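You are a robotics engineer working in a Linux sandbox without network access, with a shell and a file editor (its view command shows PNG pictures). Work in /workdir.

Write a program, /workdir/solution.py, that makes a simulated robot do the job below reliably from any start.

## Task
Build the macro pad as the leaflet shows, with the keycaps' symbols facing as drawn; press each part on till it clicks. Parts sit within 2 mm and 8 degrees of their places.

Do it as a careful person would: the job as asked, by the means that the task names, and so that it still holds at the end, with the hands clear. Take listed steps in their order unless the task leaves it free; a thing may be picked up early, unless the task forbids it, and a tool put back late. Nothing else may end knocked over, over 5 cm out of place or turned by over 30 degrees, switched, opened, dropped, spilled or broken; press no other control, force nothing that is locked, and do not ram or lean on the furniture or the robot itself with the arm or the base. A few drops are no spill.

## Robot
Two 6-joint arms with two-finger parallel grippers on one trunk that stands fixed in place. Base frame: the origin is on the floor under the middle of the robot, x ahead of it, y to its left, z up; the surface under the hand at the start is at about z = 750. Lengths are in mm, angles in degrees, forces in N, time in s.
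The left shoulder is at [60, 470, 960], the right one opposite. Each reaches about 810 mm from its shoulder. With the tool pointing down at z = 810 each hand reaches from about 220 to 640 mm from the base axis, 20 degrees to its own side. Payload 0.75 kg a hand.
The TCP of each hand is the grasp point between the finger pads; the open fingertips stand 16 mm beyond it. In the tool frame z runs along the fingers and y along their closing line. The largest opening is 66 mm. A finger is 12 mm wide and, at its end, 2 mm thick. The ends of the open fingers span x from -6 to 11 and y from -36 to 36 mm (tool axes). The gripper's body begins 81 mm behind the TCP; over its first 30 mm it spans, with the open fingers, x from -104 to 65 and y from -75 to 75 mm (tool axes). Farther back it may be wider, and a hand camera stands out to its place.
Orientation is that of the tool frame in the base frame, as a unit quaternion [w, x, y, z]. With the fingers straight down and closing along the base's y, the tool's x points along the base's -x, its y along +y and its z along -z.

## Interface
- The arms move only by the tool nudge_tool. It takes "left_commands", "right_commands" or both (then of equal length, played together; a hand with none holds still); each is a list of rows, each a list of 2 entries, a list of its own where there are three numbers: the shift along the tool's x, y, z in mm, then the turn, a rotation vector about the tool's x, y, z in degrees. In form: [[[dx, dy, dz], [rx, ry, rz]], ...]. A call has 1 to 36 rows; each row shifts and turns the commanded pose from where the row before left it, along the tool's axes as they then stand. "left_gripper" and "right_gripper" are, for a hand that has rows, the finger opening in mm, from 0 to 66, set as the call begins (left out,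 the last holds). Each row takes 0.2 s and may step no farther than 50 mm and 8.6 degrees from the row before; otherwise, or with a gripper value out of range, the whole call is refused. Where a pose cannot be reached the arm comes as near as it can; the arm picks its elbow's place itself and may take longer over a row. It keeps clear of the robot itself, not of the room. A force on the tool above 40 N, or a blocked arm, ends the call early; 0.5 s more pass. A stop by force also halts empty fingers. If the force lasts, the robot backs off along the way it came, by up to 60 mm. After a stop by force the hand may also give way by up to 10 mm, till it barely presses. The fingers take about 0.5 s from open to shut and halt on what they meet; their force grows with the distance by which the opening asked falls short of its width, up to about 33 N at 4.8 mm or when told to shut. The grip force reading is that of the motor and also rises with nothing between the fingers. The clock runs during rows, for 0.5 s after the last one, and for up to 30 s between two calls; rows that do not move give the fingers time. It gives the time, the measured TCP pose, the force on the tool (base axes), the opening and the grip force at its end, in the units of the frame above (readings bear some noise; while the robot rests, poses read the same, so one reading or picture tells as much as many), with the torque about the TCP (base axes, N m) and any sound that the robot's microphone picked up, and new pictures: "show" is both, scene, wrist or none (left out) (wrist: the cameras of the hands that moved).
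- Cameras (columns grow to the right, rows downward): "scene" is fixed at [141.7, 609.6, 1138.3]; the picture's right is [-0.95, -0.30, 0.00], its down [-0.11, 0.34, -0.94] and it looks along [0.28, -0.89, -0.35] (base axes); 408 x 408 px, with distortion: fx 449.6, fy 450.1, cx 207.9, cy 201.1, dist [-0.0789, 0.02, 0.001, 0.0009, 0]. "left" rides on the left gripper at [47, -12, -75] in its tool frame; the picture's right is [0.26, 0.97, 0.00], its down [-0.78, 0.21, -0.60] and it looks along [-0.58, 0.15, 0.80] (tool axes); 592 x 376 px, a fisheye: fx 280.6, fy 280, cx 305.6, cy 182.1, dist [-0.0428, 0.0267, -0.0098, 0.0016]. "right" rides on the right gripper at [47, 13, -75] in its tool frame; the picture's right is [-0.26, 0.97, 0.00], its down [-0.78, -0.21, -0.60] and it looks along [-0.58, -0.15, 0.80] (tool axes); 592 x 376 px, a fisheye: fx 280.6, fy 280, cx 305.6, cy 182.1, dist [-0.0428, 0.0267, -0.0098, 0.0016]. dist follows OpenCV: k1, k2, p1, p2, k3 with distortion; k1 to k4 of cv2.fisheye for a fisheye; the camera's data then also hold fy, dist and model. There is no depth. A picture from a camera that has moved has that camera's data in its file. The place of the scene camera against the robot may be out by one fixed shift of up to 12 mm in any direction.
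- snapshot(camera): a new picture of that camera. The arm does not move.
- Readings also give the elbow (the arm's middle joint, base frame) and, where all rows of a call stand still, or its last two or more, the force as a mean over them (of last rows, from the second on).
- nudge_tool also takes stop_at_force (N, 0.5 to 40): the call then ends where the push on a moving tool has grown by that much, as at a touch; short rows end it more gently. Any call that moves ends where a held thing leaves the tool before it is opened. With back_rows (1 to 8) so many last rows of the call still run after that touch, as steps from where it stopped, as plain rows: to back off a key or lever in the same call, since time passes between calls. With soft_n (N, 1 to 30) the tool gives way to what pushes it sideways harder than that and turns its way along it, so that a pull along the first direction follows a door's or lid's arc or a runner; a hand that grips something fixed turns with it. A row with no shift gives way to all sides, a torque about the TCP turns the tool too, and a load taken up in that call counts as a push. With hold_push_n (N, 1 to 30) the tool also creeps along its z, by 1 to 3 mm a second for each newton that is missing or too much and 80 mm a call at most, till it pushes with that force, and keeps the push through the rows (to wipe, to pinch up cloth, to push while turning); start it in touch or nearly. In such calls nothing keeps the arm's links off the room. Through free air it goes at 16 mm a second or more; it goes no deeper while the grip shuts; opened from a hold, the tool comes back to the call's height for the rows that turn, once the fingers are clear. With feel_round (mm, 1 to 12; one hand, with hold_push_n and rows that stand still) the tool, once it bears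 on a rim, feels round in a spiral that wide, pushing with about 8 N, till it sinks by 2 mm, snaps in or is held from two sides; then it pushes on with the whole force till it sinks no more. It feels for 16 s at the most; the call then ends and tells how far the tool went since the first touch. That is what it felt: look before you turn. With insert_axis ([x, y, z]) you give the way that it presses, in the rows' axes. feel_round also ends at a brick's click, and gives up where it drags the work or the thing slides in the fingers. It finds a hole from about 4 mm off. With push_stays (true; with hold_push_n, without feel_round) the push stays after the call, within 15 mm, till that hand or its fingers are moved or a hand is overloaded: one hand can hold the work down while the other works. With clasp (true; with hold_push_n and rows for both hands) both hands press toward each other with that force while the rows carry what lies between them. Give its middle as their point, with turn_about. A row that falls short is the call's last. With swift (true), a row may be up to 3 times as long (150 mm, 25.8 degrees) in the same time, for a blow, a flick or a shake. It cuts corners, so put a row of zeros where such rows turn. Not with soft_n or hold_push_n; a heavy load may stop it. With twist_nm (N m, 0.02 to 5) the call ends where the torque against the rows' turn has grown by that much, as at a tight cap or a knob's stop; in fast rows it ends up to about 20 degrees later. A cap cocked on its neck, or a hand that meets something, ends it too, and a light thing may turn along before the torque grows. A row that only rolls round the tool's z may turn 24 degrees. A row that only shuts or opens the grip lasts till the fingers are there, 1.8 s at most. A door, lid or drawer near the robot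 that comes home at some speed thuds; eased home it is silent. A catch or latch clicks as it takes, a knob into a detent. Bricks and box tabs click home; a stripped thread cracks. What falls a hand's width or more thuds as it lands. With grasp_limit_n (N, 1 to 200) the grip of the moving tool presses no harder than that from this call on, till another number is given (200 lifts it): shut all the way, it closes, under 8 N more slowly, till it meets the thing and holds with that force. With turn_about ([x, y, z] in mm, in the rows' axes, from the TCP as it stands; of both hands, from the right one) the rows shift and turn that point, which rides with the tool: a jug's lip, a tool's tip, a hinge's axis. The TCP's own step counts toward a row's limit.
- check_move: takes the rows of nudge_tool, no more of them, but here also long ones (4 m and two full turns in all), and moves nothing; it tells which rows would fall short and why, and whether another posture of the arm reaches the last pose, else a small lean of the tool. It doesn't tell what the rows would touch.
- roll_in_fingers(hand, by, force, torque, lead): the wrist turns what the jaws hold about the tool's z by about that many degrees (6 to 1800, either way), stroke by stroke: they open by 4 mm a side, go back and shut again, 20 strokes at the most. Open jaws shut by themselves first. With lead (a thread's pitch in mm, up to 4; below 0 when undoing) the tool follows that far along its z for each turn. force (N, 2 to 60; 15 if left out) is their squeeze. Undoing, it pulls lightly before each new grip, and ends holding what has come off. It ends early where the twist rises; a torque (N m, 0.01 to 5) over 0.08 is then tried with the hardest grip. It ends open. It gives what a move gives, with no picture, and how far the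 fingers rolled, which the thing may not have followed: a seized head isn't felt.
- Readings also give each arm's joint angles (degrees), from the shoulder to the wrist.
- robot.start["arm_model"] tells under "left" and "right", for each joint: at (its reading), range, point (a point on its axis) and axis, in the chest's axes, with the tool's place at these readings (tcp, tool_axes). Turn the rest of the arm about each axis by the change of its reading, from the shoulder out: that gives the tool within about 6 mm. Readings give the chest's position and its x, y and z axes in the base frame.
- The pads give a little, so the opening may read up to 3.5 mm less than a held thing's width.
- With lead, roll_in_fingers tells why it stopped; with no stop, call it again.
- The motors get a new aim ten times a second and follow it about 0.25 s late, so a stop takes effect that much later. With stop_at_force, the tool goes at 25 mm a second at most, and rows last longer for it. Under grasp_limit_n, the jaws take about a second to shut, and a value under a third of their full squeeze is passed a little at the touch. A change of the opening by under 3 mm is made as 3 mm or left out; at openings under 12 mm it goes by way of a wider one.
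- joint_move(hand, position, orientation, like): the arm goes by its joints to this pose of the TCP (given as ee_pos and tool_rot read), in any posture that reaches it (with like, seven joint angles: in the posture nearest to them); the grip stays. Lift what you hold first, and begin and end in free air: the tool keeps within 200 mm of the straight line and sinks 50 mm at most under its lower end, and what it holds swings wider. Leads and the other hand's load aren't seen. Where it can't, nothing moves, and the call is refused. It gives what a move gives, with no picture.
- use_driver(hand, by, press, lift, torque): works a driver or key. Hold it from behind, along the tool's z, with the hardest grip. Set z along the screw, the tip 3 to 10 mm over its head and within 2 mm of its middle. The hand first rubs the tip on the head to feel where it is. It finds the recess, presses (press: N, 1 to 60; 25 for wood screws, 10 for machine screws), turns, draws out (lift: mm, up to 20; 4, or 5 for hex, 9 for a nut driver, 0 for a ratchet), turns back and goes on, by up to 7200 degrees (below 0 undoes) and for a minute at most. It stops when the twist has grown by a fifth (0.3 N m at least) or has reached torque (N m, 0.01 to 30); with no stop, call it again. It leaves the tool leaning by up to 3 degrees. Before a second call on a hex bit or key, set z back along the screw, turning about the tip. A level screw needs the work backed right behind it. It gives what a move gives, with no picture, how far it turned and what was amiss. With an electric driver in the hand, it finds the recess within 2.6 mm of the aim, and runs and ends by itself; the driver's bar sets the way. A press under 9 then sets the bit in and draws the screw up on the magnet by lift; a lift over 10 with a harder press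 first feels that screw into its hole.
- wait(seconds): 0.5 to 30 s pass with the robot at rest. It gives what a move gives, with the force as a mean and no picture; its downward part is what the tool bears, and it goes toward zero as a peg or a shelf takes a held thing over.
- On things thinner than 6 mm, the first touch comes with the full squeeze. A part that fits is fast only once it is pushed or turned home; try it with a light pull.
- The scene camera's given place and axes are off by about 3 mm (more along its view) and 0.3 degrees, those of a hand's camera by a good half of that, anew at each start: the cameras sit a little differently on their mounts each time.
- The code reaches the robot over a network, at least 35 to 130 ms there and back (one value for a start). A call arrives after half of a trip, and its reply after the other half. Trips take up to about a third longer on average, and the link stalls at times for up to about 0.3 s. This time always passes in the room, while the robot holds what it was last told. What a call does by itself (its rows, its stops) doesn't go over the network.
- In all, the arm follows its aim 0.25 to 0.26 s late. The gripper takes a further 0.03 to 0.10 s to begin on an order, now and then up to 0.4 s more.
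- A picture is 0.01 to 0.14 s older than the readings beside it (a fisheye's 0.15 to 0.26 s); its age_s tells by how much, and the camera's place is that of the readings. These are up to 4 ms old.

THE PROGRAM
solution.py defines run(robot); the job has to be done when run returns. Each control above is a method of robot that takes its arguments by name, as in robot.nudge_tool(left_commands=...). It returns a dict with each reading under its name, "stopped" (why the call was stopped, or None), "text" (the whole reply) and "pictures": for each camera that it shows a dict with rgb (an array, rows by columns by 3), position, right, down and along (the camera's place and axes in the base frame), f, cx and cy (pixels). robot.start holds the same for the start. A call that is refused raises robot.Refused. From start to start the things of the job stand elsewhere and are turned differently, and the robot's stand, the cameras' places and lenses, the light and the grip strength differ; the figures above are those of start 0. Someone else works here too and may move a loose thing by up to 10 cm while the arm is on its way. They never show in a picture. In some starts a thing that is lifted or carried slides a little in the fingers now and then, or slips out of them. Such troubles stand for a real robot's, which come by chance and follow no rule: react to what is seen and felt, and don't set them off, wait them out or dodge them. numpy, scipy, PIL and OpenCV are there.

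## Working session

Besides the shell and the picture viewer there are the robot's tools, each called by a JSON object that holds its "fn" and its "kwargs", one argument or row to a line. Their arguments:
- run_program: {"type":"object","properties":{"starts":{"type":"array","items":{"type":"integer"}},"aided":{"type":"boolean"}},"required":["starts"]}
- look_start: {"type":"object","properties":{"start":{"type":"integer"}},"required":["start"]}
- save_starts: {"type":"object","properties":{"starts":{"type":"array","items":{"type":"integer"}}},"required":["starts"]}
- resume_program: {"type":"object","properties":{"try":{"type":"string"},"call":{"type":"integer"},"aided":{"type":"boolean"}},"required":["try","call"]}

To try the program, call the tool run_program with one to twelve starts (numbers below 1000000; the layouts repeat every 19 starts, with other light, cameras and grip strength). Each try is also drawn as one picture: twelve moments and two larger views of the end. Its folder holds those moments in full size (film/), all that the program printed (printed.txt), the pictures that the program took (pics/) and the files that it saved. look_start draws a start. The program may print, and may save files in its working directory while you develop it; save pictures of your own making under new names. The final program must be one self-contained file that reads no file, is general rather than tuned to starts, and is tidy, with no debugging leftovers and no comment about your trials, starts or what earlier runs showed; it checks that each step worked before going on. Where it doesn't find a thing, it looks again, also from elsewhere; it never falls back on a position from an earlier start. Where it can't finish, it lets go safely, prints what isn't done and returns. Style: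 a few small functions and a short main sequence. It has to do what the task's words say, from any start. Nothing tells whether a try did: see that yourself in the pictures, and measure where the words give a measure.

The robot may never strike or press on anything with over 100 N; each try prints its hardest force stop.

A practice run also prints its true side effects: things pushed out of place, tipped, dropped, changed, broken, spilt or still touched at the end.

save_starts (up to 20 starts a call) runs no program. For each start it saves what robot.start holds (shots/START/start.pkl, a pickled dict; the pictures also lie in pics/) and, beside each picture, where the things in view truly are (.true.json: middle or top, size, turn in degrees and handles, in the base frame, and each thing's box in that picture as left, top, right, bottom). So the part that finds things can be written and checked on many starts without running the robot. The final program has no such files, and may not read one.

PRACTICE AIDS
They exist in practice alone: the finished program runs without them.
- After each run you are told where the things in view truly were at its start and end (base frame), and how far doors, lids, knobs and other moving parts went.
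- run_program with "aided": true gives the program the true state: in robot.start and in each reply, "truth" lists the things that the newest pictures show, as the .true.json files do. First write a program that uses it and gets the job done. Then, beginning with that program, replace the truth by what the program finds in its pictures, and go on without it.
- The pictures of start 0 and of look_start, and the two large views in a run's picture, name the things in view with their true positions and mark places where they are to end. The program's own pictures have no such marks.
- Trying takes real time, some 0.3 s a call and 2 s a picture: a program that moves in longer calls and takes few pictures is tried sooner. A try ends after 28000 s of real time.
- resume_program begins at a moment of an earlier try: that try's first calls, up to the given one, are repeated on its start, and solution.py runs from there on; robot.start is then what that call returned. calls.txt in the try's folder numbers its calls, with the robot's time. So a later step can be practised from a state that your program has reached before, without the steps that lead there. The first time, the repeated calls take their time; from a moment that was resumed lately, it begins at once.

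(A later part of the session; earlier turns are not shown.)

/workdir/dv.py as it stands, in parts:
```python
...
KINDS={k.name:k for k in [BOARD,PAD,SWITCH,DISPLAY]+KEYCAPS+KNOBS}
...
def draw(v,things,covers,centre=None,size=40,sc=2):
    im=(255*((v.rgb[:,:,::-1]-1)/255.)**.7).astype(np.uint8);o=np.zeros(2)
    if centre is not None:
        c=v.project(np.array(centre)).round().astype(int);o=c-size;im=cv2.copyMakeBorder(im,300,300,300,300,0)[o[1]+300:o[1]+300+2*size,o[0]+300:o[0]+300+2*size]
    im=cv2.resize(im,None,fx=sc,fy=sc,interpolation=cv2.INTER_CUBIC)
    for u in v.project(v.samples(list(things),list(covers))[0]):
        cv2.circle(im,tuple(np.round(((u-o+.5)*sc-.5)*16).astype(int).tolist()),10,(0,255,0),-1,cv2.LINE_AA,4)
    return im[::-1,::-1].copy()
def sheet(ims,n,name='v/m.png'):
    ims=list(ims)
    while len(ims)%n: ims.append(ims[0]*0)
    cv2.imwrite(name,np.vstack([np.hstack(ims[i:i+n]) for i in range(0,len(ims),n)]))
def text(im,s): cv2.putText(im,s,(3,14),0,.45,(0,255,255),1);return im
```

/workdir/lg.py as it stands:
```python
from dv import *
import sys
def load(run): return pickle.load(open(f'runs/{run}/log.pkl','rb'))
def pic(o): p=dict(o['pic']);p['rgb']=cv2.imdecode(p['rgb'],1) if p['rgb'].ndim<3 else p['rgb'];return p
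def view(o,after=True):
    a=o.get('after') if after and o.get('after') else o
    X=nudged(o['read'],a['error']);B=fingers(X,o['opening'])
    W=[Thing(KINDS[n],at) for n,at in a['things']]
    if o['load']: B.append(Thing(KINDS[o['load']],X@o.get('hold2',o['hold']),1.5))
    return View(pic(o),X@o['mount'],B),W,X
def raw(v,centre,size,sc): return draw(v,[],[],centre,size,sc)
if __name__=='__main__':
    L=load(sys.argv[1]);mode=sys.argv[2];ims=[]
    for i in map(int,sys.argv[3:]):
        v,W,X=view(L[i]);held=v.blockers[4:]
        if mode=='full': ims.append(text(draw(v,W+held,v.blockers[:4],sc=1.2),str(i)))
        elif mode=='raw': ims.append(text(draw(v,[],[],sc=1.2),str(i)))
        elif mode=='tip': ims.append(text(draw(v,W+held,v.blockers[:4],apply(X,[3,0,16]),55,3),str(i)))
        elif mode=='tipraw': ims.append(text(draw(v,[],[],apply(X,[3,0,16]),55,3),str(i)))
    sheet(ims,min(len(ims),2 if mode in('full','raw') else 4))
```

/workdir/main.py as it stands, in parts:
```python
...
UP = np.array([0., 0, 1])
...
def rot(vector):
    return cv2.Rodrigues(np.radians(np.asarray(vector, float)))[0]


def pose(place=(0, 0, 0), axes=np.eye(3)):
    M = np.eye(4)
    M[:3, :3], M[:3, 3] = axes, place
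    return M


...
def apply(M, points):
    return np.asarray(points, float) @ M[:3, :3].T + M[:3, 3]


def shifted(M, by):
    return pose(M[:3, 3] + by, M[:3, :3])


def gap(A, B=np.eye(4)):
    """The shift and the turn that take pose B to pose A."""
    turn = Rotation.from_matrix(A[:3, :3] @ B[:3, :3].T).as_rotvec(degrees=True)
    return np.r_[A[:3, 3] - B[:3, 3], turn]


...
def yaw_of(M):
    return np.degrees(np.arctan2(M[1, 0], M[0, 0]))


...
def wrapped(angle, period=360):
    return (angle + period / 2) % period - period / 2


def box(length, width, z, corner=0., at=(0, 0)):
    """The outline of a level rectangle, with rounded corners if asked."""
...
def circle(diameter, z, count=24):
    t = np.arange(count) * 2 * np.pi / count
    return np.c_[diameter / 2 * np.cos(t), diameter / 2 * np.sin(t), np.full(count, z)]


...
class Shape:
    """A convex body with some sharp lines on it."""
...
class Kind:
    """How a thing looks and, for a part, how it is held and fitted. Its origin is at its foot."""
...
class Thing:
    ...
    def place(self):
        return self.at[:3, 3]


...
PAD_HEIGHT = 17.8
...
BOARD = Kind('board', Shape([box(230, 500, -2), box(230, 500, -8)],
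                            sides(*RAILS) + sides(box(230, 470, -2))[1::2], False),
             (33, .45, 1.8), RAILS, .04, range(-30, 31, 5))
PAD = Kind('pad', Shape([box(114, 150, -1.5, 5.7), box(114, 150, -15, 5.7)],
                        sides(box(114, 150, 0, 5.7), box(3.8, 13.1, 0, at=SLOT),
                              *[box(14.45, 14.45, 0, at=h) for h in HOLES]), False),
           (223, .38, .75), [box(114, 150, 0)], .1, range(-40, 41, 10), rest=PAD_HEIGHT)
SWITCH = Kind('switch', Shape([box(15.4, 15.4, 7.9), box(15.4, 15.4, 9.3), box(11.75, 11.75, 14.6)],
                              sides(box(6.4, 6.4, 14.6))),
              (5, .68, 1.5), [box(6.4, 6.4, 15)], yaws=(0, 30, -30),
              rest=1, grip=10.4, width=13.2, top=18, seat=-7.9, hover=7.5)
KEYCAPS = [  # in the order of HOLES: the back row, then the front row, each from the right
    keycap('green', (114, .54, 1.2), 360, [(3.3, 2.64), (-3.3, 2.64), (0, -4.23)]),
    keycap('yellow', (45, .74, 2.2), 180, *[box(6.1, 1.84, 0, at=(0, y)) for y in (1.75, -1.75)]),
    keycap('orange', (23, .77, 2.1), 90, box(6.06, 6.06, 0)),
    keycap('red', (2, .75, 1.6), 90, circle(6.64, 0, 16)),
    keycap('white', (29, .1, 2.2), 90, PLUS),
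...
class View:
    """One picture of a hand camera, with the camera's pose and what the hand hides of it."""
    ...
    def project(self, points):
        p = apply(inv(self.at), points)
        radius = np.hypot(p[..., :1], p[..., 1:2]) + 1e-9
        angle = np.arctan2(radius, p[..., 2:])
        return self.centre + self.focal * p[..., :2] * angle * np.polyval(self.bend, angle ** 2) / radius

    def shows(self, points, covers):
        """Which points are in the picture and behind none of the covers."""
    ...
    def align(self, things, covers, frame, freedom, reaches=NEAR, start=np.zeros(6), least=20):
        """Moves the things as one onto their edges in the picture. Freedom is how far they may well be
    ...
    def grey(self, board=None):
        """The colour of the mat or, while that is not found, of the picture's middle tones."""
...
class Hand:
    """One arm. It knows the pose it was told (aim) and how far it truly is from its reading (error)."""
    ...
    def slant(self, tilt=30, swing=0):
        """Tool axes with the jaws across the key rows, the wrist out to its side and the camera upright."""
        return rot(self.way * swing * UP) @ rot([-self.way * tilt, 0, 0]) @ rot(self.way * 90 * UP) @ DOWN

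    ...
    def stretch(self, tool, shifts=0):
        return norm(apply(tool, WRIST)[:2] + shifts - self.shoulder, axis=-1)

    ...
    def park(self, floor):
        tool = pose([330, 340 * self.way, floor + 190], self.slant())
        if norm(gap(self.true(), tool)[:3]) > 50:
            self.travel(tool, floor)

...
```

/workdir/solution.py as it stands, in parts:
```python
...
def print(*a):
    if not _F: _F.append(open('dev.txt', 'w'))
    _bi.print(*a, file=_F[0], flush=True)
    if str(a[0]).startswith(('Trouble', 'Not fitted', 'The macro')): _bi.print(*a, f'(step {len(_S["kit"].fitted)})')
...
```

```bash
cd /workdir && cat > t40.py <<'E'
from lg import *
ims=[]
for a in sys.argv[2:]:
    s,i=a.split(':');L=load(sys.argv[1]+'_start'+s);v,W,X=view(L[int(i)])
    ims.append(text(draw(v,W+v.blockers[4:],v.blockers[:4],sc=1),a))
sheet(ims,2)
E
python t40.py 035 7:7 16:18 18:18 37:9 37:10 37:12
```

```text
(no output)
```

View /workdir/v/m.png

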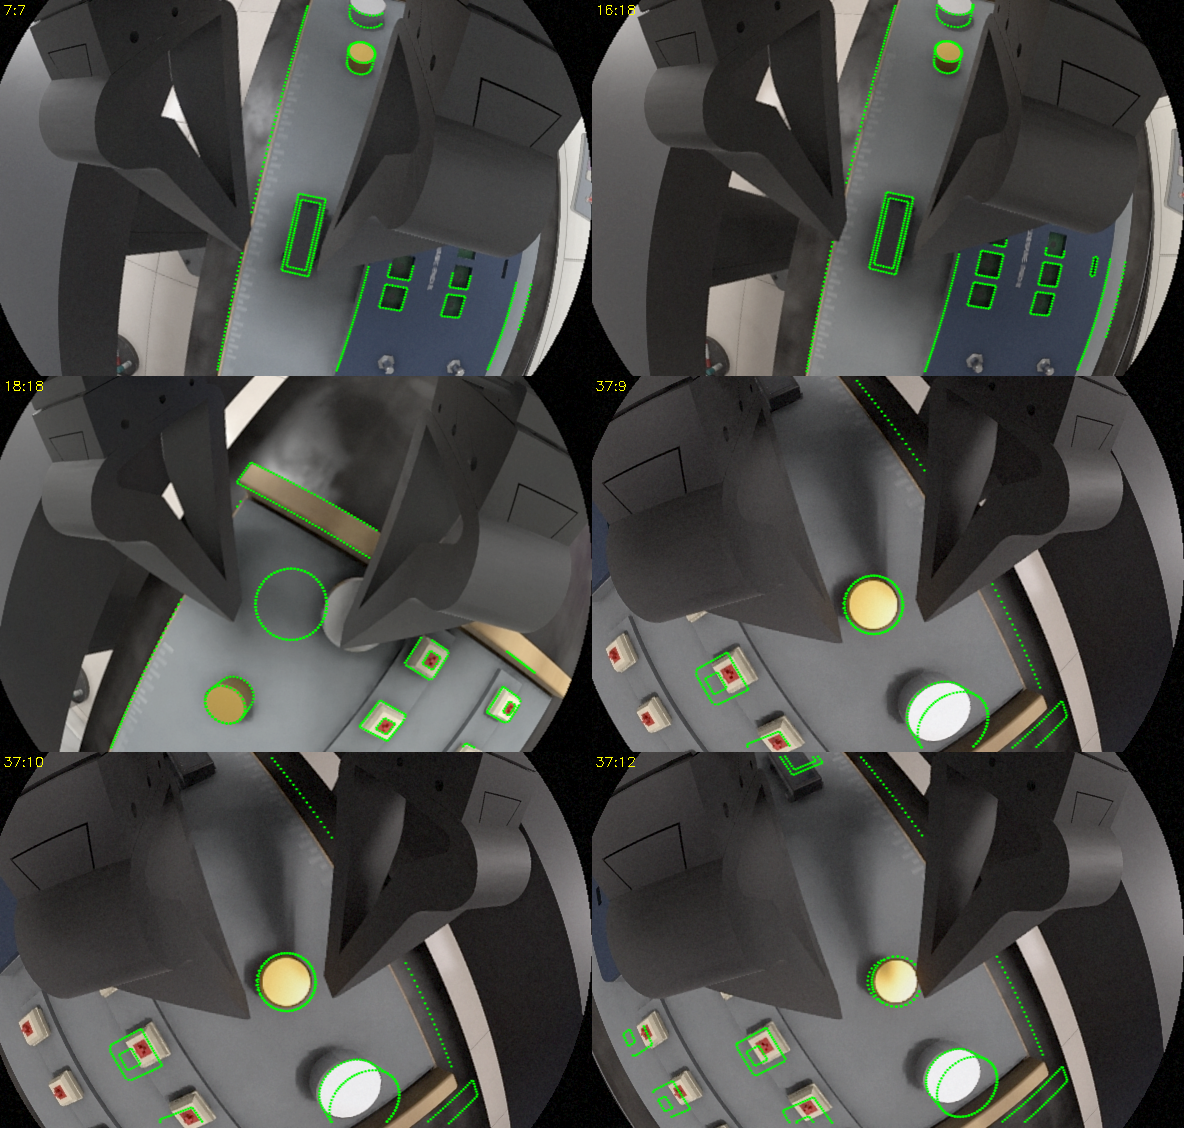

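```bash
cd /workdir && cat > probe.py <<'E'
def run(robot):
    h = Hand(robot, 'right'); o = Hand(robot, 'left')
    o.mount = h.mount = np.eye(4)
    o.park(758); h.park(758)
    out = open('dev.txt', 'w')
    def check(tool):
        step = gap(inv(h.aim) @ tool)
        return robot.check_move(right_commands=[[step[:3].round(1).tolist(), step[3:].round(2).tolist()]])
    for tool in (pose([400, -100, 775], h.slant()), pose([261, 110, 775], h.slant(32, 20)), pose([600, 100, 775], h.slant()), pose([400, -100, 775], h.slant(30, 100))):
        print(check(tool), file=out)
    for tilt, swing in [(30, 0), (32, 20), (0, 0), (-38, 0), (30, -90), (-38, -90)]:
        print('tilt, swing', tilt, swing, file=out)
        for x in (240, 270, 300, 340, 400):
            s = ''
            for y in range(-350, 200, 50):
                tool = pose([x, y, 775], h.slant(tilt, swing))
                if h.stretch(tool) > 610: s += ' .'; continue
                t = check(tool)['text']
                s += ' B' if 'body' in t else ' O' if 'other arm' in t else ' J' if 'at its end' in t else ' P' if 'posture' in t and 'short' in t else ' S' if 'stretched' in t else ' o'
            print(x, s, file=out)
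    out.close()
E
cat main.py probe.py > solution.py
```

```text
(no output)
```

{"fn": "run_program", "kwargs": {
  "starts": [0],
  "aided": true
}}

```text
start 0: the program ran to its end; ended at 45 s after 285 calls; force stops 0; side effects: none; picture: runs/036_start0/film.png
truly, at the start (base frame, mm): key switch middle [435.0, 125.0, 768.0], turned -90.0 degrees; key switch middle [435.0, 90.0, 768.0], turned -90.0 degrees; key switch middle [435.0, 55.0, 768.0], turned -90.0 degrees; key switch middle [435.0, 20.0, 768.0], turned -90.0 degrees; key switch middle [375.0, 125.0, 768.0], turned -90.0 degrees; key switch middle [375.0, 90.0, 768.0], turned -90.0 degrees; key switch middle [375.0, 55.0, 768.0], turned -90.0 degrees; key switch middle [375.0, 20.0, 768.0], turned -90.0 degrees; red keycap middle [387.0, -301.0, 764.0], turned -90.0 degrees; orange keycap middle [447.0, -203.0, 764.0], turned -90.0 degrees; yellow keycap middle [327.0, -252.0, 764.0], turned -90.0 degrees; green keycap middle [447.0, -301.0, 764.0], turned -90.0 degrees; teal keycap middle [447.0, -252.0, 764.0], turned -90.0 degrees; blue keycap middle [327.0, -203.0, 764.0], turned -90.0 degrees; purple keycap middle [387.0, -252.0, 764.0], turned -90.0 degrees; white keycap middle [387.0, -203.0, 764.0], turned -90.0 degrees
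truly, at the end (base frame, mm): key switch middle [435.0, 125.0, 768.0], turned -90.0 degrees; key switch middle [435.0, 90.0, 768.0], turned -90.0 degrees; key switch middle [435.0, 55.0, 768.0], turned -90.0 degrees; key switch middle [435.0, 20.0, 768.0], turned -90.0 degrees; key switch middle [375.0, 125.0, 768.0], turned -90.0 degrees; key switch middle [375.0, 90.0, 768.0], turned -90.0 degrees; key switch middle [375.0, 55.0, 768.0], turned -90.0 degrees; key switch middle [375.0, 20.0, 768.0], turned -90.0 degrees; red keycap middle [387.0, -301.0, 764.0], turned -90.0 degrees; orange keycap middle [447.0, -203.0, 764.0], turned -90.0 degrees; yellow keycap middle [327.0, -252.0, 764.0], turned -90.0 degrees; green keycap middle [447.0, -301.0, 764.0], turned -90.0 degrees; teal keycap middle [447.0, -252.0, 764.0], turned -90.0 degrees; blue keycap middle [327.0, -203.0, 764.0], turned -90.0 degrees; purple keycap middle [387.0, -252.0, 764.0], turned -90.0 degrees; white keycap middle [387.0, -203.0, 764.0], turned -90.0 degrees
```

```bash
cd /workdir && cut -c1-900 runs/036_start0/dev.txt; tail -3 runs/036_start0/calls.txt
```

```text
{'stopped': None, 'text': 'every row is in reach', 'every row is in reach': '', 'truth': [{'name': 'key switch', 'centre': [435.0, 125.0, 768.0], 'size': [16.0, 16.0, 18.0], 'yaw': -90.0, 'tilt': 0, 'foot_top_z': [759.0, 777.0]}, {'name': 'key switch', 'centre': [435.0, 90.0, 768.0], 'size': [16.0, 16.0, 18.0], 'yaw': -90.0, 'tilt': 0, 'foot_top_z': [759.0, 777.0]}, {'name': 'key switch', 'centre': [435.0, 55.0, 768.0], 'size': [16.0, 16.0, 18.0], 'yaw': -90.0, 'tilt': 0, 'foot_top_z': [759.0, 777.0]}, {'name': 'key switch', 'centre': [435.0, 20.0, 768.0], 'size': [16.0, 16.0, 18.0], 'yaw': -90.0, 'tilt': 0, 'foot_top_z':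 [759.0, 777.0]}, {'name': 'key switch', 'centre': [375.0, 125.0, 768.0], 'size': [16.0, 16.0, 18.0], 'yaw': -90.0, 'tilt': 0, 'foot_top_z': [759.0, 777.0]}, {'name': 'key switch', 'centre': [375.0, 90.0, 768.0], 'size': [16.0, 16.0, 18.0], 'yaw': -90.0, 'tilt': 0, 'foot
{'stopped': None, 'text': 'right hand would fall short: row 1 (row 1: joint 6 at its end (1 is at the shoulder); short by 14.0 mm and 2.0 degrees; another posture of the arm reaches the last pose)', 'right hand would fall short': 'row 1 (row 1: joint 6 at its end (1 is at the shoulder); short by 14.0 mm and 2.0 degrees; another posture of the arm reaches the last pose)', 'truth': [{'name': 'key switch', 'centre': [435.0, 125.0, 768.0], 'size': [16.0, 16.0, 18.0], 'yaw': -90.0, 'tilt': 0, 'foot_top_z': [759.0, 777.0]}, {'name': 'key switch', 'centre': [435.0, 90.0, 768.0], 'size': [16.0, 16.0, 18.0], 'yaw': -90.0, 'tilt': 0, 'foot_top_z': [759.0, 777.0]}, {'name': 'key switch', 'centre': [435.0, 55.0, 768.0], 'size': [16.0, 16.0, 18.0], 'yaw': -90.0, 'tilt': 0, 'foot_top_z': [759.0, 777.0]}, {'name': 'key switch', 'centre': [435.0, 20.0, 768.0], 'size': [16.0, 16.0, 18.0], 'yaw': -90.0, '
{'stopped': None, 'text': 'right hand would fall short: row 1 (row 1: joint 2 at its end (1 is at the shoulder); short by 127.0 mm and 0.0 degrees; no clear posture reaches the last pose from here)', 'right hand would fall short': 'row 1 (row 1: joint 2 at its end (1 is at the shoulder); short by 127.0 mm and 0.0 degrees; no clear posture reaches the last pose from here)', 'truth': [{'name': 'key switch', 'centre': [435.0, 125.0, 768.0], 'size': [16.0, 16.0, 18.0], 'yaw': -90.0, 'tilt': 0, 'foot_top_z': [759.0, 777.0]}, {'name': 'key switch', 'centre': [435.0, 90.0, 768.0], 'size': [16.0, 16.0, 18.0], 'yaw': -90.0, 'tilt':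 0, 'foot_top_z': [759.0, 777.0]}, {'name': 'key switch', 'centre': [435.0, 55.0, 768.0], 'size': [16.0, 16.0, 18.0], 'yaw': -90.0, 'tilt': 0, 'foot_top_z': [759.0, 777.0]}, {'name': 'key switch', 'centre': [435.0, 20.0, 768.0], 'size': [16.0, 16.0, 18.0], 'yaw': -90.0,
{'stopped': None, 'text': 'right hand would fall short: row 1 (row 1: joint 6 at its end (1 is at the shoulder); short by 151.0 mm and 50.0 degrees; another posture of the arm reaches the last pose)', 'right hand would fall short': 'row 1 (row 1: joint 6 at its end (1 is at the shoulder); short by 151.0 mm and 50.0 degrees; another posture of the arm reaches the last pose)', 'truth': [{'name': 'key switch', 'centre': [435.0, 125.0, 768.0], 'size': [16.0, 16.0, 18.0], 'yaw': -90.0, 'tilt': 0, 'foot_top_z': [759.0, 777.0]}, {'name': 'key switch', 'centre': [435.0, 90.0, 768.0], 'size': [16.0, 16.0, 18.0], 'yaw': -90.0, 'tilt': 0, 'foot_top_z': [759.0, 777.0]}, {'name': 'key switch', 'centre': [435.0, 55.0, 768.0], 'size': [16.0, 16.0, 18.0], 'yaw': -90.0, 'tilt': 0, 'foot_top_z': [759.0, 777.0]}, {'name': 'key switch', 'centre': [435.0, 20.0, 768.0], 'size': [16.0, 16.0, 18.0], 'yaw': -90.
tilt, swing 30 0
240  B B B B B B B o o o o
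270  o o o o o o o o o o o
300  o o o o o o o o o o o
340  o o o o o o o o o o o
400  o o o o o o o o o o .
tilt, swing 32 20
240  B B B B B B B B B J J
270  o o o o o o o o o o J
300  o o o o o o o o o o o
340  o o o o o o o o o o o
400  o o o o o o o o o o J
tilt, swing 0 0
240  o o o o o o o o o o .
270  o o o o o o o o o J .
300  o o o o o o o o o . .
340  o o o o o o o o o . .
400  o o o o o o o o . . .
tilt, swing -38 0
240  B B B B B B B . . . .
270  o o o o o o o . . . .
300  o o o o o o o . . . .
340  o o o o o o . . . . .
400  o o o o o J . . . . .
tilt, swing 30 -90
240  o o o o o o o o o . .
270  o o o o o o o o J . .
300  o o o o o o o o . . .
340  o o o o o o o J . . .
400  o o o o o o J . . . .
tilt, swing -38 -90
240  B B B B B B B B B B .
270  B B B B B B B B B B .
300  o o o o o o o o o o .
340  o o o o o o o o o o .
400  o o o o o o o o o J .
283 44.8 s check_move
284 44.9 s check_move
285 45.0 s check_move
```

```bash
cd /workdir && cat > t41.py <<'E'
from lg import *
D=[]
for f in sorted(glob.glob('runs/035*/log.pkl')):
    L=pickle.load(open(f,'rb'))
    for i,o in enumerate(L):
        if o.get('tag') and (o.get('c') is not None or o['tag']=='survey'): o['id']=f"{f.split('start')[1][:-8]}:{i}";D.append(o)
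pickle.dump(D,open('drops.pkl','wb'))
from collections import Counter
print(Counter((o['tag'].split()[-1],o['t']['tilt']) for o in D if o['tag'].startswith('over')))
ims=[]
for o in D:
    if o['tag'].split()[0] in('over','low') and 'switch' not in o['tag']:
        v,W,X=view(o);ims.append(text(draw(v,[],[],o['c'],50,1.5),f"{o['id']} t{o['t']['tilt']} z{o['t']['centre'][2]:.0f}"))
print(len(ims));sheet(ims[:56],8)
E
python t41.py
```

```text
Counter({('keycap', 0): 11, ('keycap', 180): 9, ('switch', 32): 8, ('switch', 105): 8, ('switch', 60): 3, ('switch', 118): 3, ('switch', 73): 2, ('switch', 0): 2, ('keycap', 110): 1, ('switch', 77): 1, ('switch', 141): 1, ('switch', 133): 1, ('switch', 27): 1, ('switch', 110): 1})
42
```

View /workdir/v/m.png

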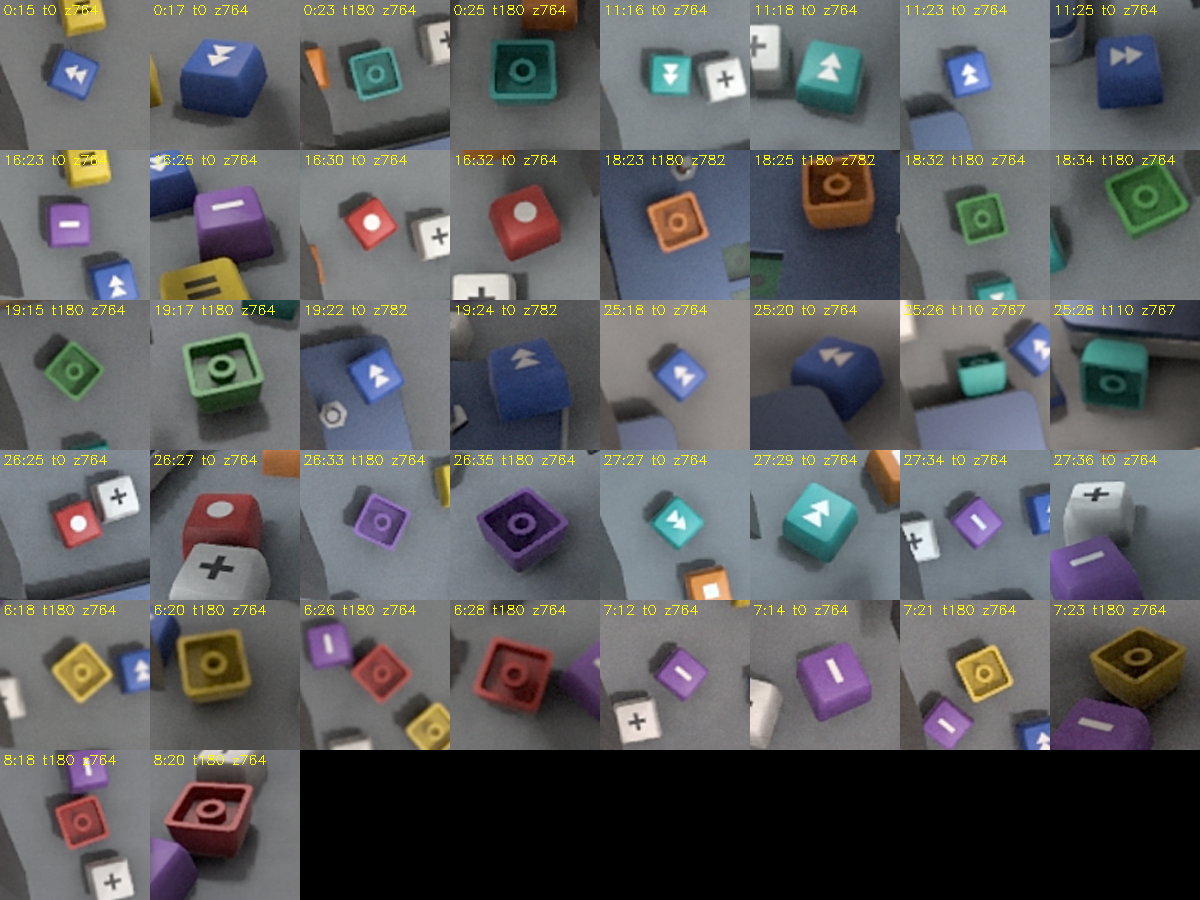

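```bash
cd /workdir && cat > t42.py <<'E'
from lg import *
D=pickle.load(open('drops.pkl','rb'));ims=[]
for o in D:
    if o['tag'].split()[0] in('over','low') and 'switch' in o['tag']:
        v,W,X=view(o);ims.append(text(draw(v,[],[],o['c'],37,2),f"{o['id']} t{o['t']['tilt']} z{o['t']['centre'][2]:.0f}"))
sheet(ims[:56],8)
ims=[]
for f in sorted(glob.glob('runs/035*/log.pkl')):
    L=pickle.load(open(f,'rb'))
    for i,o in enumerate(L):
        if o.get('tag','').startswith('high') and ('knob' in o['tag'] or 'display' in o['tag']):
            v,W,X=view(o);ims.append(text(draw(v,[],[],apply(X,[-55,0,80]),100,1.5),f"{f.split('start')[1][:-8]}:{i} {o['tag']}"))
sheet(ims,4,'v/n.png')
E
python t42.py
```

```text
(no output)
```

View /workdir/v/m.png

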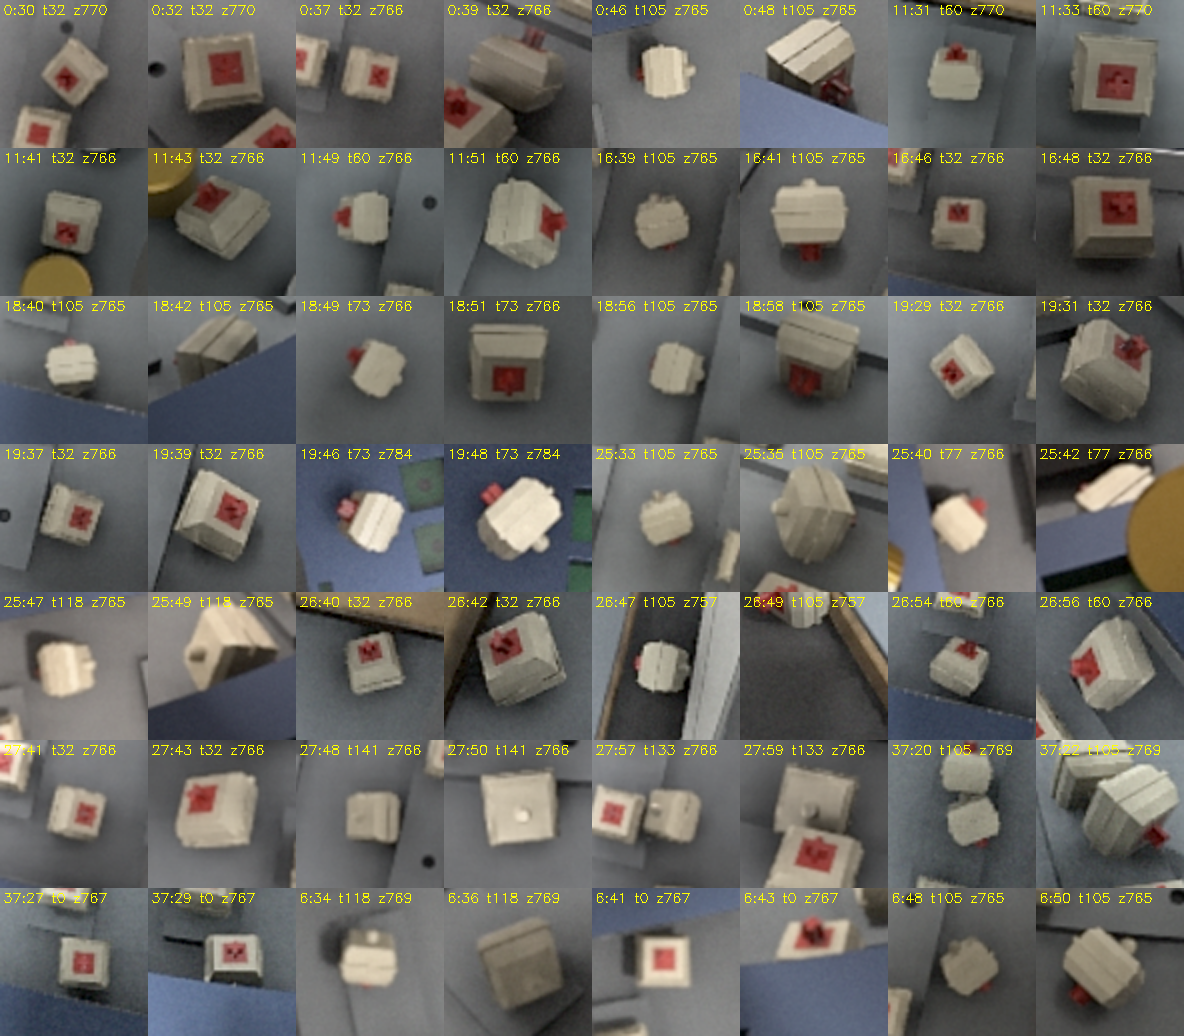

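View /workdir/v/n.png

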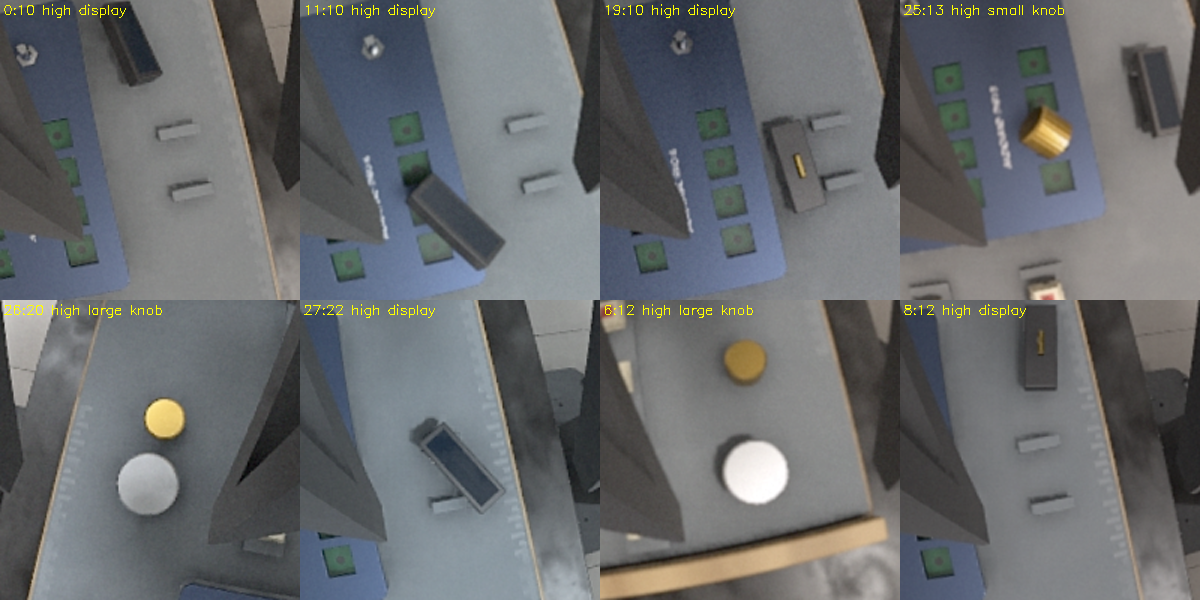

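```bash
cd /workdir && cat > stray.py <<'E'
from lg import *
WHITE, BLACK, RED, CREAM = (30, .08, 2.2), (30, .1, .45), (5, .68, 1.2), (38, .2, 1.6)
P = dict(bg=4., cls=7., sv=.6, band=1., w=.5, top=6, free=(3,3,2.5,6,6,8))
def pieces(kind):
    if kind is SWITCH:
        return [(np.vstack([circle(3.6,0,8),circle(3.6,3.3,8)]),1),(np.vstack([box(12.6,12.6,3.3),box(14,14,7.9)]),1),(kind.shape.solid,1),(box(6.4,6.4,14.6),2),(np.vstack([circle(4,14.6,8),circle(4,18,8)]),2)], CREAM, RED, (0,32,60,73,105,118,138)
    if kind in KEYCAPS:
        L=kind.shape.lines;out=[];cur=[]
        for a,b in L:
            cur.append(a)
            if np.allclose(b,cur[0]): out.append((np.array(cur),2));cur=[]
        h,s,v=kind.colour
        return [(kind.shape.solid,1)]+out,(h,s,v*.8),BLACK if kind.name[:3] in('yel','whi') else WHITE,(0,105,180)
def unlike(rgb, colour, spread):
    hue, saturation, value = cv2.split(cv2.cvtColor(rgb + 1e-3, cv2.COLOR_RGB2HSV))
    h, s, v = colour
    return (wrapped(hue - h) * s / 6) ** 2 + ((saturation - s) / .16) ** 2 + (np.log(value / v) / spread) ** 2
def gains(view, kind, board, covers):
    pcs, body, mark, _ = pieces(kind)
    rgb = cv2.GaussianBlur(view.rgb, (0,0), .5) / view.grey(board)
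    hue, sat, val = cv2.split(cv2.cvtColor(rgb, cv2.COLOR_RGB2HSV))
    mat = np.minimum((sat/.07)**2 + (np.log(val)/np.where(val>1,.2,.45))**2, P['bg'])
    g = np.dstack([mat - np.minimum(unlike(rgb, c, P['sv']), P['cls']) for c in (body, mark)]).astype(np.float32)
    for t in covers:
        if t.kind not in (PAD, BOARD):
            pts = apply(t.at, t.kind.shape.solid)
            if t.kind.name == 'finger': continue
            cv2.fillConvexPoly(g, cv2.convexHull(view.project(pts).round().astype(np.int32)), (0,0))
    return np.dstack([g, -P['band']*g[...,0].clip(0)])
def sketch(view, pcs, at, corner, size):
    labels = np.zeros((size,size), np.uint8)
    facing = (view.at[:3,3] - apply(at, 9*UP)) @ at[:3,2] > 0
    for points, label in pcs[::1 if facing else -1]:
        uv = ((view.project(apply(at, points)) - corner) * 16).astype(np.int32)
        cv2.fillPoly(labels, [cv2.convexHull(uv) if np.ptp(points[:,2]) else uv], label, shift=4)
    inside=(labels>0).astype(np.uint8)
    return np.dstack([labels==1, labels==2, cv2.dilate(inside,np.ones((7,7)))-cv2.dilate(inside,np.ones((3,3)))]).astype(np.float32)
def slide(view, g, pcs, mid, radius, at, reach):
    c = apply(at, mid); uv = view.project(c); J = view.project(c + np.eye(3)[:2]) - uv
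    scale = np.abs(np.linalg.det(J))**.5; scale = view.focal[0]/norm(c-view.at[:3,3])
    half, r = int(radius*scale)+5, int(reach*scale)
    corner = uv.round() - half
    T = sketch(view, pcs, at, corner, 2*half+1)
    x,y = (corner - r).astype(int)+300; n=2*(half+r)+1
    S = cv2.matchTemplate(g[y:y+n,x:x+n], T, cv2.TM_CCORR)
    _, s, _, loc = cv2.minMaxLoc(S)
    return s/(radius*scale)**2/6, shifted(at, np.r_[np.linalg.solve(J.T, np.subtract(loc, r)), 0])
def locate(view, kind, place, floor, board, covers, reach=12, dbg=False):
    pcs, body, mark, tilts = pieces(kind); allp = np.vstack([p for p,_ in pcs]); mid = kind.top/2*UP; radius = norm(allp-mid,axis=1).max()
    g = np.pad(gains(view, kind, board, covers), [(300,300),(300,300),(0,0)])
    H=[]
    for tilt in tilts:
        for yaw in range(0,360,20):
            R = rot(yaw*UP) @ rot([0,tilt,0]); at = pose(np.r_[(place - R@mid)[:2], floor - (allp@R.T)[:,2].min()], R)
            H.append(slide(view,g,pcs,mid,radius,at,reach)+(tilt,))
    H.sort(key=lambda h:-h[0])
    extra=[Kind('p',Shape([p])) for p,_ in pcs if np.ptp(p[:,2]) and p is not kind.shape.solid]
    out=[]
    for s,at,tilt in H[:P['top']]:
        group=[Thing(k,at) for k in [kind]+extra]
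        q,mv=view.align(group,covers,pose(apply(at,mid)),P['free'])
        s2=slide(view,g,pcs,mid,radius,mv@at,0)[0]
        out.append((s2+P['w']*q,s,s2,q,tilt,mv@at,[Thing(k,mv@at) for k in [kind]+extra]))
    out.sort(key=lambda h:-h[0])
    return out,g[300:-300,300:-300]
def tilt_of(at): return np.degrees(np.arccos(np.clip(at[2,2],-1,1)))
def samples(self, things, covers):
    found = [np.zeros((0, 6))]
    for thing in things:
        edges = apply(thing.at, thing.kind.shape.edges(apply(inv(thing.at), self.at[:3, 3])))
        pixels = norm(np.diff(self.project(edges), axis=1)[:, 0], axis=1)
        counts = np.maximum(pixels // 2.5, pixels > 1.2).clip(0, 150).astype(int)
        which = np.repeat(np.arange(len(edges)), counts)
        share = (np.arange(len(which)) - (counts.cumsum() - counts)[which] + .5) / counts[which]
        along = edges[which, 1] - edges[which, 0]
        points = edges[which, 0] + along * share[:, None]
        shown = self.shows(points, things + covers)
        found.append(np.c_[points, along / norm(along, axis=1, keepdims=True)][shown])
    return np.hsplit(np.vstack(found), 2)
View.samples=samples
if __name__=='__main__':
    D=pickle.load(open('drops.pkl','rb'));ims=[];t0=time.time()
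    for o in D:
        if o['tag'].split()[0]!=sys.argv[1] or sys.argv[2] not in o['tag']: continue
        v,W,X=view(o);kind=KINDS[o['tag'].split(' ',1)[1]];t=o['t']
        fl=W[0].place[2]-PAD_HEIGHT;z=t['centre'][2];floor=fl+(17.8 if z>778 else -8 if z<760 else 0)
        out,g=locate(v,kind,o['c'],floor,W[-1],v.blockers+W[:-1]);b=out[0];at=b[5]
        bad=abs(tilt_of(at)-t['tilt'])>12
        print(o['id'],kind.name[:6],t['tilt'],t['yaw'],'->',round(tilt_of(at)),round(wrapped(yaw_of(at)-90)),(apply(at,kind.top/2*UP)-o['c']).round(1),'|',' '.join(f'{h[4]}:{h[1]:.2f}/{h[2]:.2f}/{h[3]:.2f}' for h in out[:4]),'BAD'*int(bad))
        ims.append(text(draw(v,b[6],v.blockers+W[:-1],o['c'],37,2),f"{o['id']} t{t['tilt']} {tilt_of(at):.0f}"))
        vv=View(dict(pic(o),rgb=(np.dstack([g[...,1],g[...,0],g[...,0]])*18+128).clip(0,254)),v.at);ims.append(draw(vv,[],[],o['c'],37,2))
    print(time.time()-t0);sheet(ims[:64],8)
E
python stray.py over switch
```

```text
0:30 switch 32 -122.0 -> 32 150 [-0.1  0.6 -3.4] | 32:1.18/1.18/0.00 138:0.92/0.92/0.00 32:0.92/0.92/0.00 138:0.91/0.91/0.00 
0:37 switch 32 -89.0 -> 32 -90 [0.6 0.1 0.6] | 32:1.10/1.10/0.00 138:0.94/0.94/0.00 32:0.94/0.94/0.00 138:0.90/0.90/0.00 
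0:46 switch 105 -97.0 -> 118 90 [-0.7 -0.5  0.8] | 118:1.10/1.10/0.00 105:1.08/1.07/0.00 118:1.07/1.07/0.00 118:1.05/1.06/0.00 BAD
11:31 switch 60 -81.0 -> 60 10 [-2.   0.2 -3.7] | 60:0.99/0.98/0.00 73:0.91/0.91/0.00 138:0.83/0.83/0.00 118:0.82/0.82/0.00 
11:41 switch 32 180.0 -> 32 -170 [-1.  -0.8  0.6] | 32:0.85/0.87/0.00 32:0.84/0.85/0.00 60:0.74/0.74/0.00 60:0.74/0.74/0.00 
11:49 switch 60 -79.0 -> 60 110 [-2.1  0.8  0.3] | 60:1.10/1.10/0.00 60:1.05/1.05/0.00 73:1.00/1.00/0.00 73:0.98/0.99/0.00 
16:39 switch 105 -61.0 -> 105 30 [-0.5 -0.7  0.5] | 105:1.09/1.09/0.00 118:1.07/1.07/0.00 118:1.05/1.05/0.00 118:1.05/1.05/0.00 
16:46 switch 32 -80.0 -> 32 10 [-0.5 -0.7  0.6] | 32:1.04/1.04/0.00 32:0.86/0.86/0.00 32:0.85/0.85/0.00 138:0.82/0.82/0.00 
18:40 switch 105 110.0 -> 138 130 [-1.   1.7  1.1] | 138:1.00/1.00/0.00 138:1.00/1.00/0.00 118:1.00/1.00/0.00 118:1.00/1.00/0.00 BAD
18:49 switch 73 -17.0 -> 73 70 [ 1.6  1.  -0.3] | 73:1.06/1.05/0.00 105:1.02/1.01/0.00 118:0.99/0.99/0.00 118:0.97/0.98/0.00 
18:56 switch 105 -92.0 -> 118 -90 [3.1 0.7 0.8] | 118:1.19/1.19/0.00 118:1.15/1.15/0.00 118:1.15/1.15/0.00 105:1.14/1.14/0.00 BAD
19:29 switch 32 -130.0 -> 32 130 [-0.1  0.6  0.6] | 32:1.12/1.12/0.00 32:1.11/1.11/0.00 138:0.96/0.96/0.00 138:0.95/0.96/0.00 
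19:37 switch 32 84.0 -> 32 -90 [-0.7  0.5  0.6] | 32:1.09/1.09/0.00 32:1.02/1.03/0.00 138:0.86/0.86/0.00 138:0.86/0.86/0.00 
19:46 switch 73 -127.0 -> 73 -130 [ 0.1  0.5 -0.5] | 73:0.86/0.86/0.00 60:0.73/0.76/0.00 105:0.74/0.75/0.00 105:0.74/0.74/0.00 
25:33 switch 105 34.0 -> 105 30 [ 0.1 -0.6  0.5] | 105:1.04/1.04/0.00 118:1.04/1.04/0.00 118:1.03/1.03/0.00 118:1.02/1.01/0.00 
25:40 switch 77 32.0 -> 73 130 [-0.2  1.9 -0.3] | 73:1.02/1.02/0.00 60:1.00/1.01/0.00 105:0.99/0.99/0.00 138:0.99/0.99/0.00 
25:47 switch 118 -3.0 -> 138 -90 [2.  0.8 1.1] | 138:1.18/1.16/0.00 138:1.16/1.16/0.00 138:1.15/1.15/0.00 138:1.17/1.14/0.00 BAD
26:40 switch 32 -63.0 -> 32 30 [1.1 0.8 0.6] | 32:0.93/0.92/0.00 60:0.76/0.75/0.00 32:0.74/0.73/0.00 138:0.70/0.70/0.00 
26:47 switch 105 -86.0 -> 105 -90 [-1.1 -0.9  0.5] | 105:0.63/0.61/0.00 118:0.59/0.59/0.00 118:0.59/0.59/0.00 105:0.57/0.57/0.00 
26:54 switch 60 166.0 -> 60 -10 [0.  0.  0.3] | 60:1.09/1.09/0.00 73:0.99/1.00/0.00 60:0.97/0.98/0.00 138:0.90/0.90/0.00 
27:41 switch 32 -91.0 -> 32 -90 [1.2 0.3 0.6] | 32:1.03/1.03/0.00 32:0.89/0.93/0.00 138:0.86/0.87/0.00 60:0.86/0.86/0.00 
27:48 switch 141 -79.0 -> 138 -70 [ 0.9 -1.1  0.1] | 138:1.31/1.32/0.00 138:1.31/1.31/0.00 138:1.30/1.30/0.00 138:1.28/1.27/0.00 
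27:57 switch 133 -90.0 -> 138 90 [2.5 0.5 0.1] | 138:1.27/1.28/0.00 138:1.26/1.25/0.00 138:1.23/1.22/0.00 118:1.20/1.21/0.00 
37:20 switch 105 123.0 -> 60 -170 [-0.5 11.7 -2.7] | 60:0.54/0.55/0.00 138:0.54/0.54/0.00 118:0.53/0.53/0.00 60:0.53/0.52/0.00 BAD
37:27 switch 0 -81.0 -> 0 10 [3.2 0.  0. ] | 0:1.04/1.06/0.00 0:1.04/1.06/0.00 0:0.98/0.98/0.00 0:0.98/0.98/0.00 
6:34 switch 118 72.0 -> 138 150 [-0.1 -0.6 -2.9] | 138:1.27/1.27/0.00 138:1.27/1.27/0.00 138:1.26/1.26/0.00 138:1.25/1.25/0.00 BAD
6:41 switch 0 -102.0 -> 0 -10 [0.7 0.5 0. ] | 0:0.91/0.90/0.00 0:0.91/0.90/0.00 0:0.85/0.84/0.00 0:0.85/0.84/0.00 
6:48 switch 105 -129.0 -> 105 50 [ 3.3 -0.6  0.5] | 105:1.06/1.05/0.00 118:1.07/1.04/0.00 118:1.01/1.01/0.00 118:1.00/1.00/0.00 
7:28 switch 27 -96.0 -> 32 -90 [ 0.3 -1.2 -4.4] | 32:1.04/1.04/0.00 32:0.99/0.99/0.00 0:0.84/0.84/0.00 0:0.84/0.84/0.00 
7:36 switch 110 152.0 -> 118 70 [ 2.7  1.8 -0.2] | 118:0.95/0.95/0.00 118:0.94/0.94/0.00 118:0.94/0.94/0.00 105:0.94/0.94/0.00 
7:43 switch 118 -86.0 -> 138 -90 [2.4 0.5 1.1] | 138:1.09/1.08/0.00 138:1.07/1.07/0.00 138:1.06/1.06/0.00 118:1.05/1.05/0.00 BAD
9.507162809371948
```

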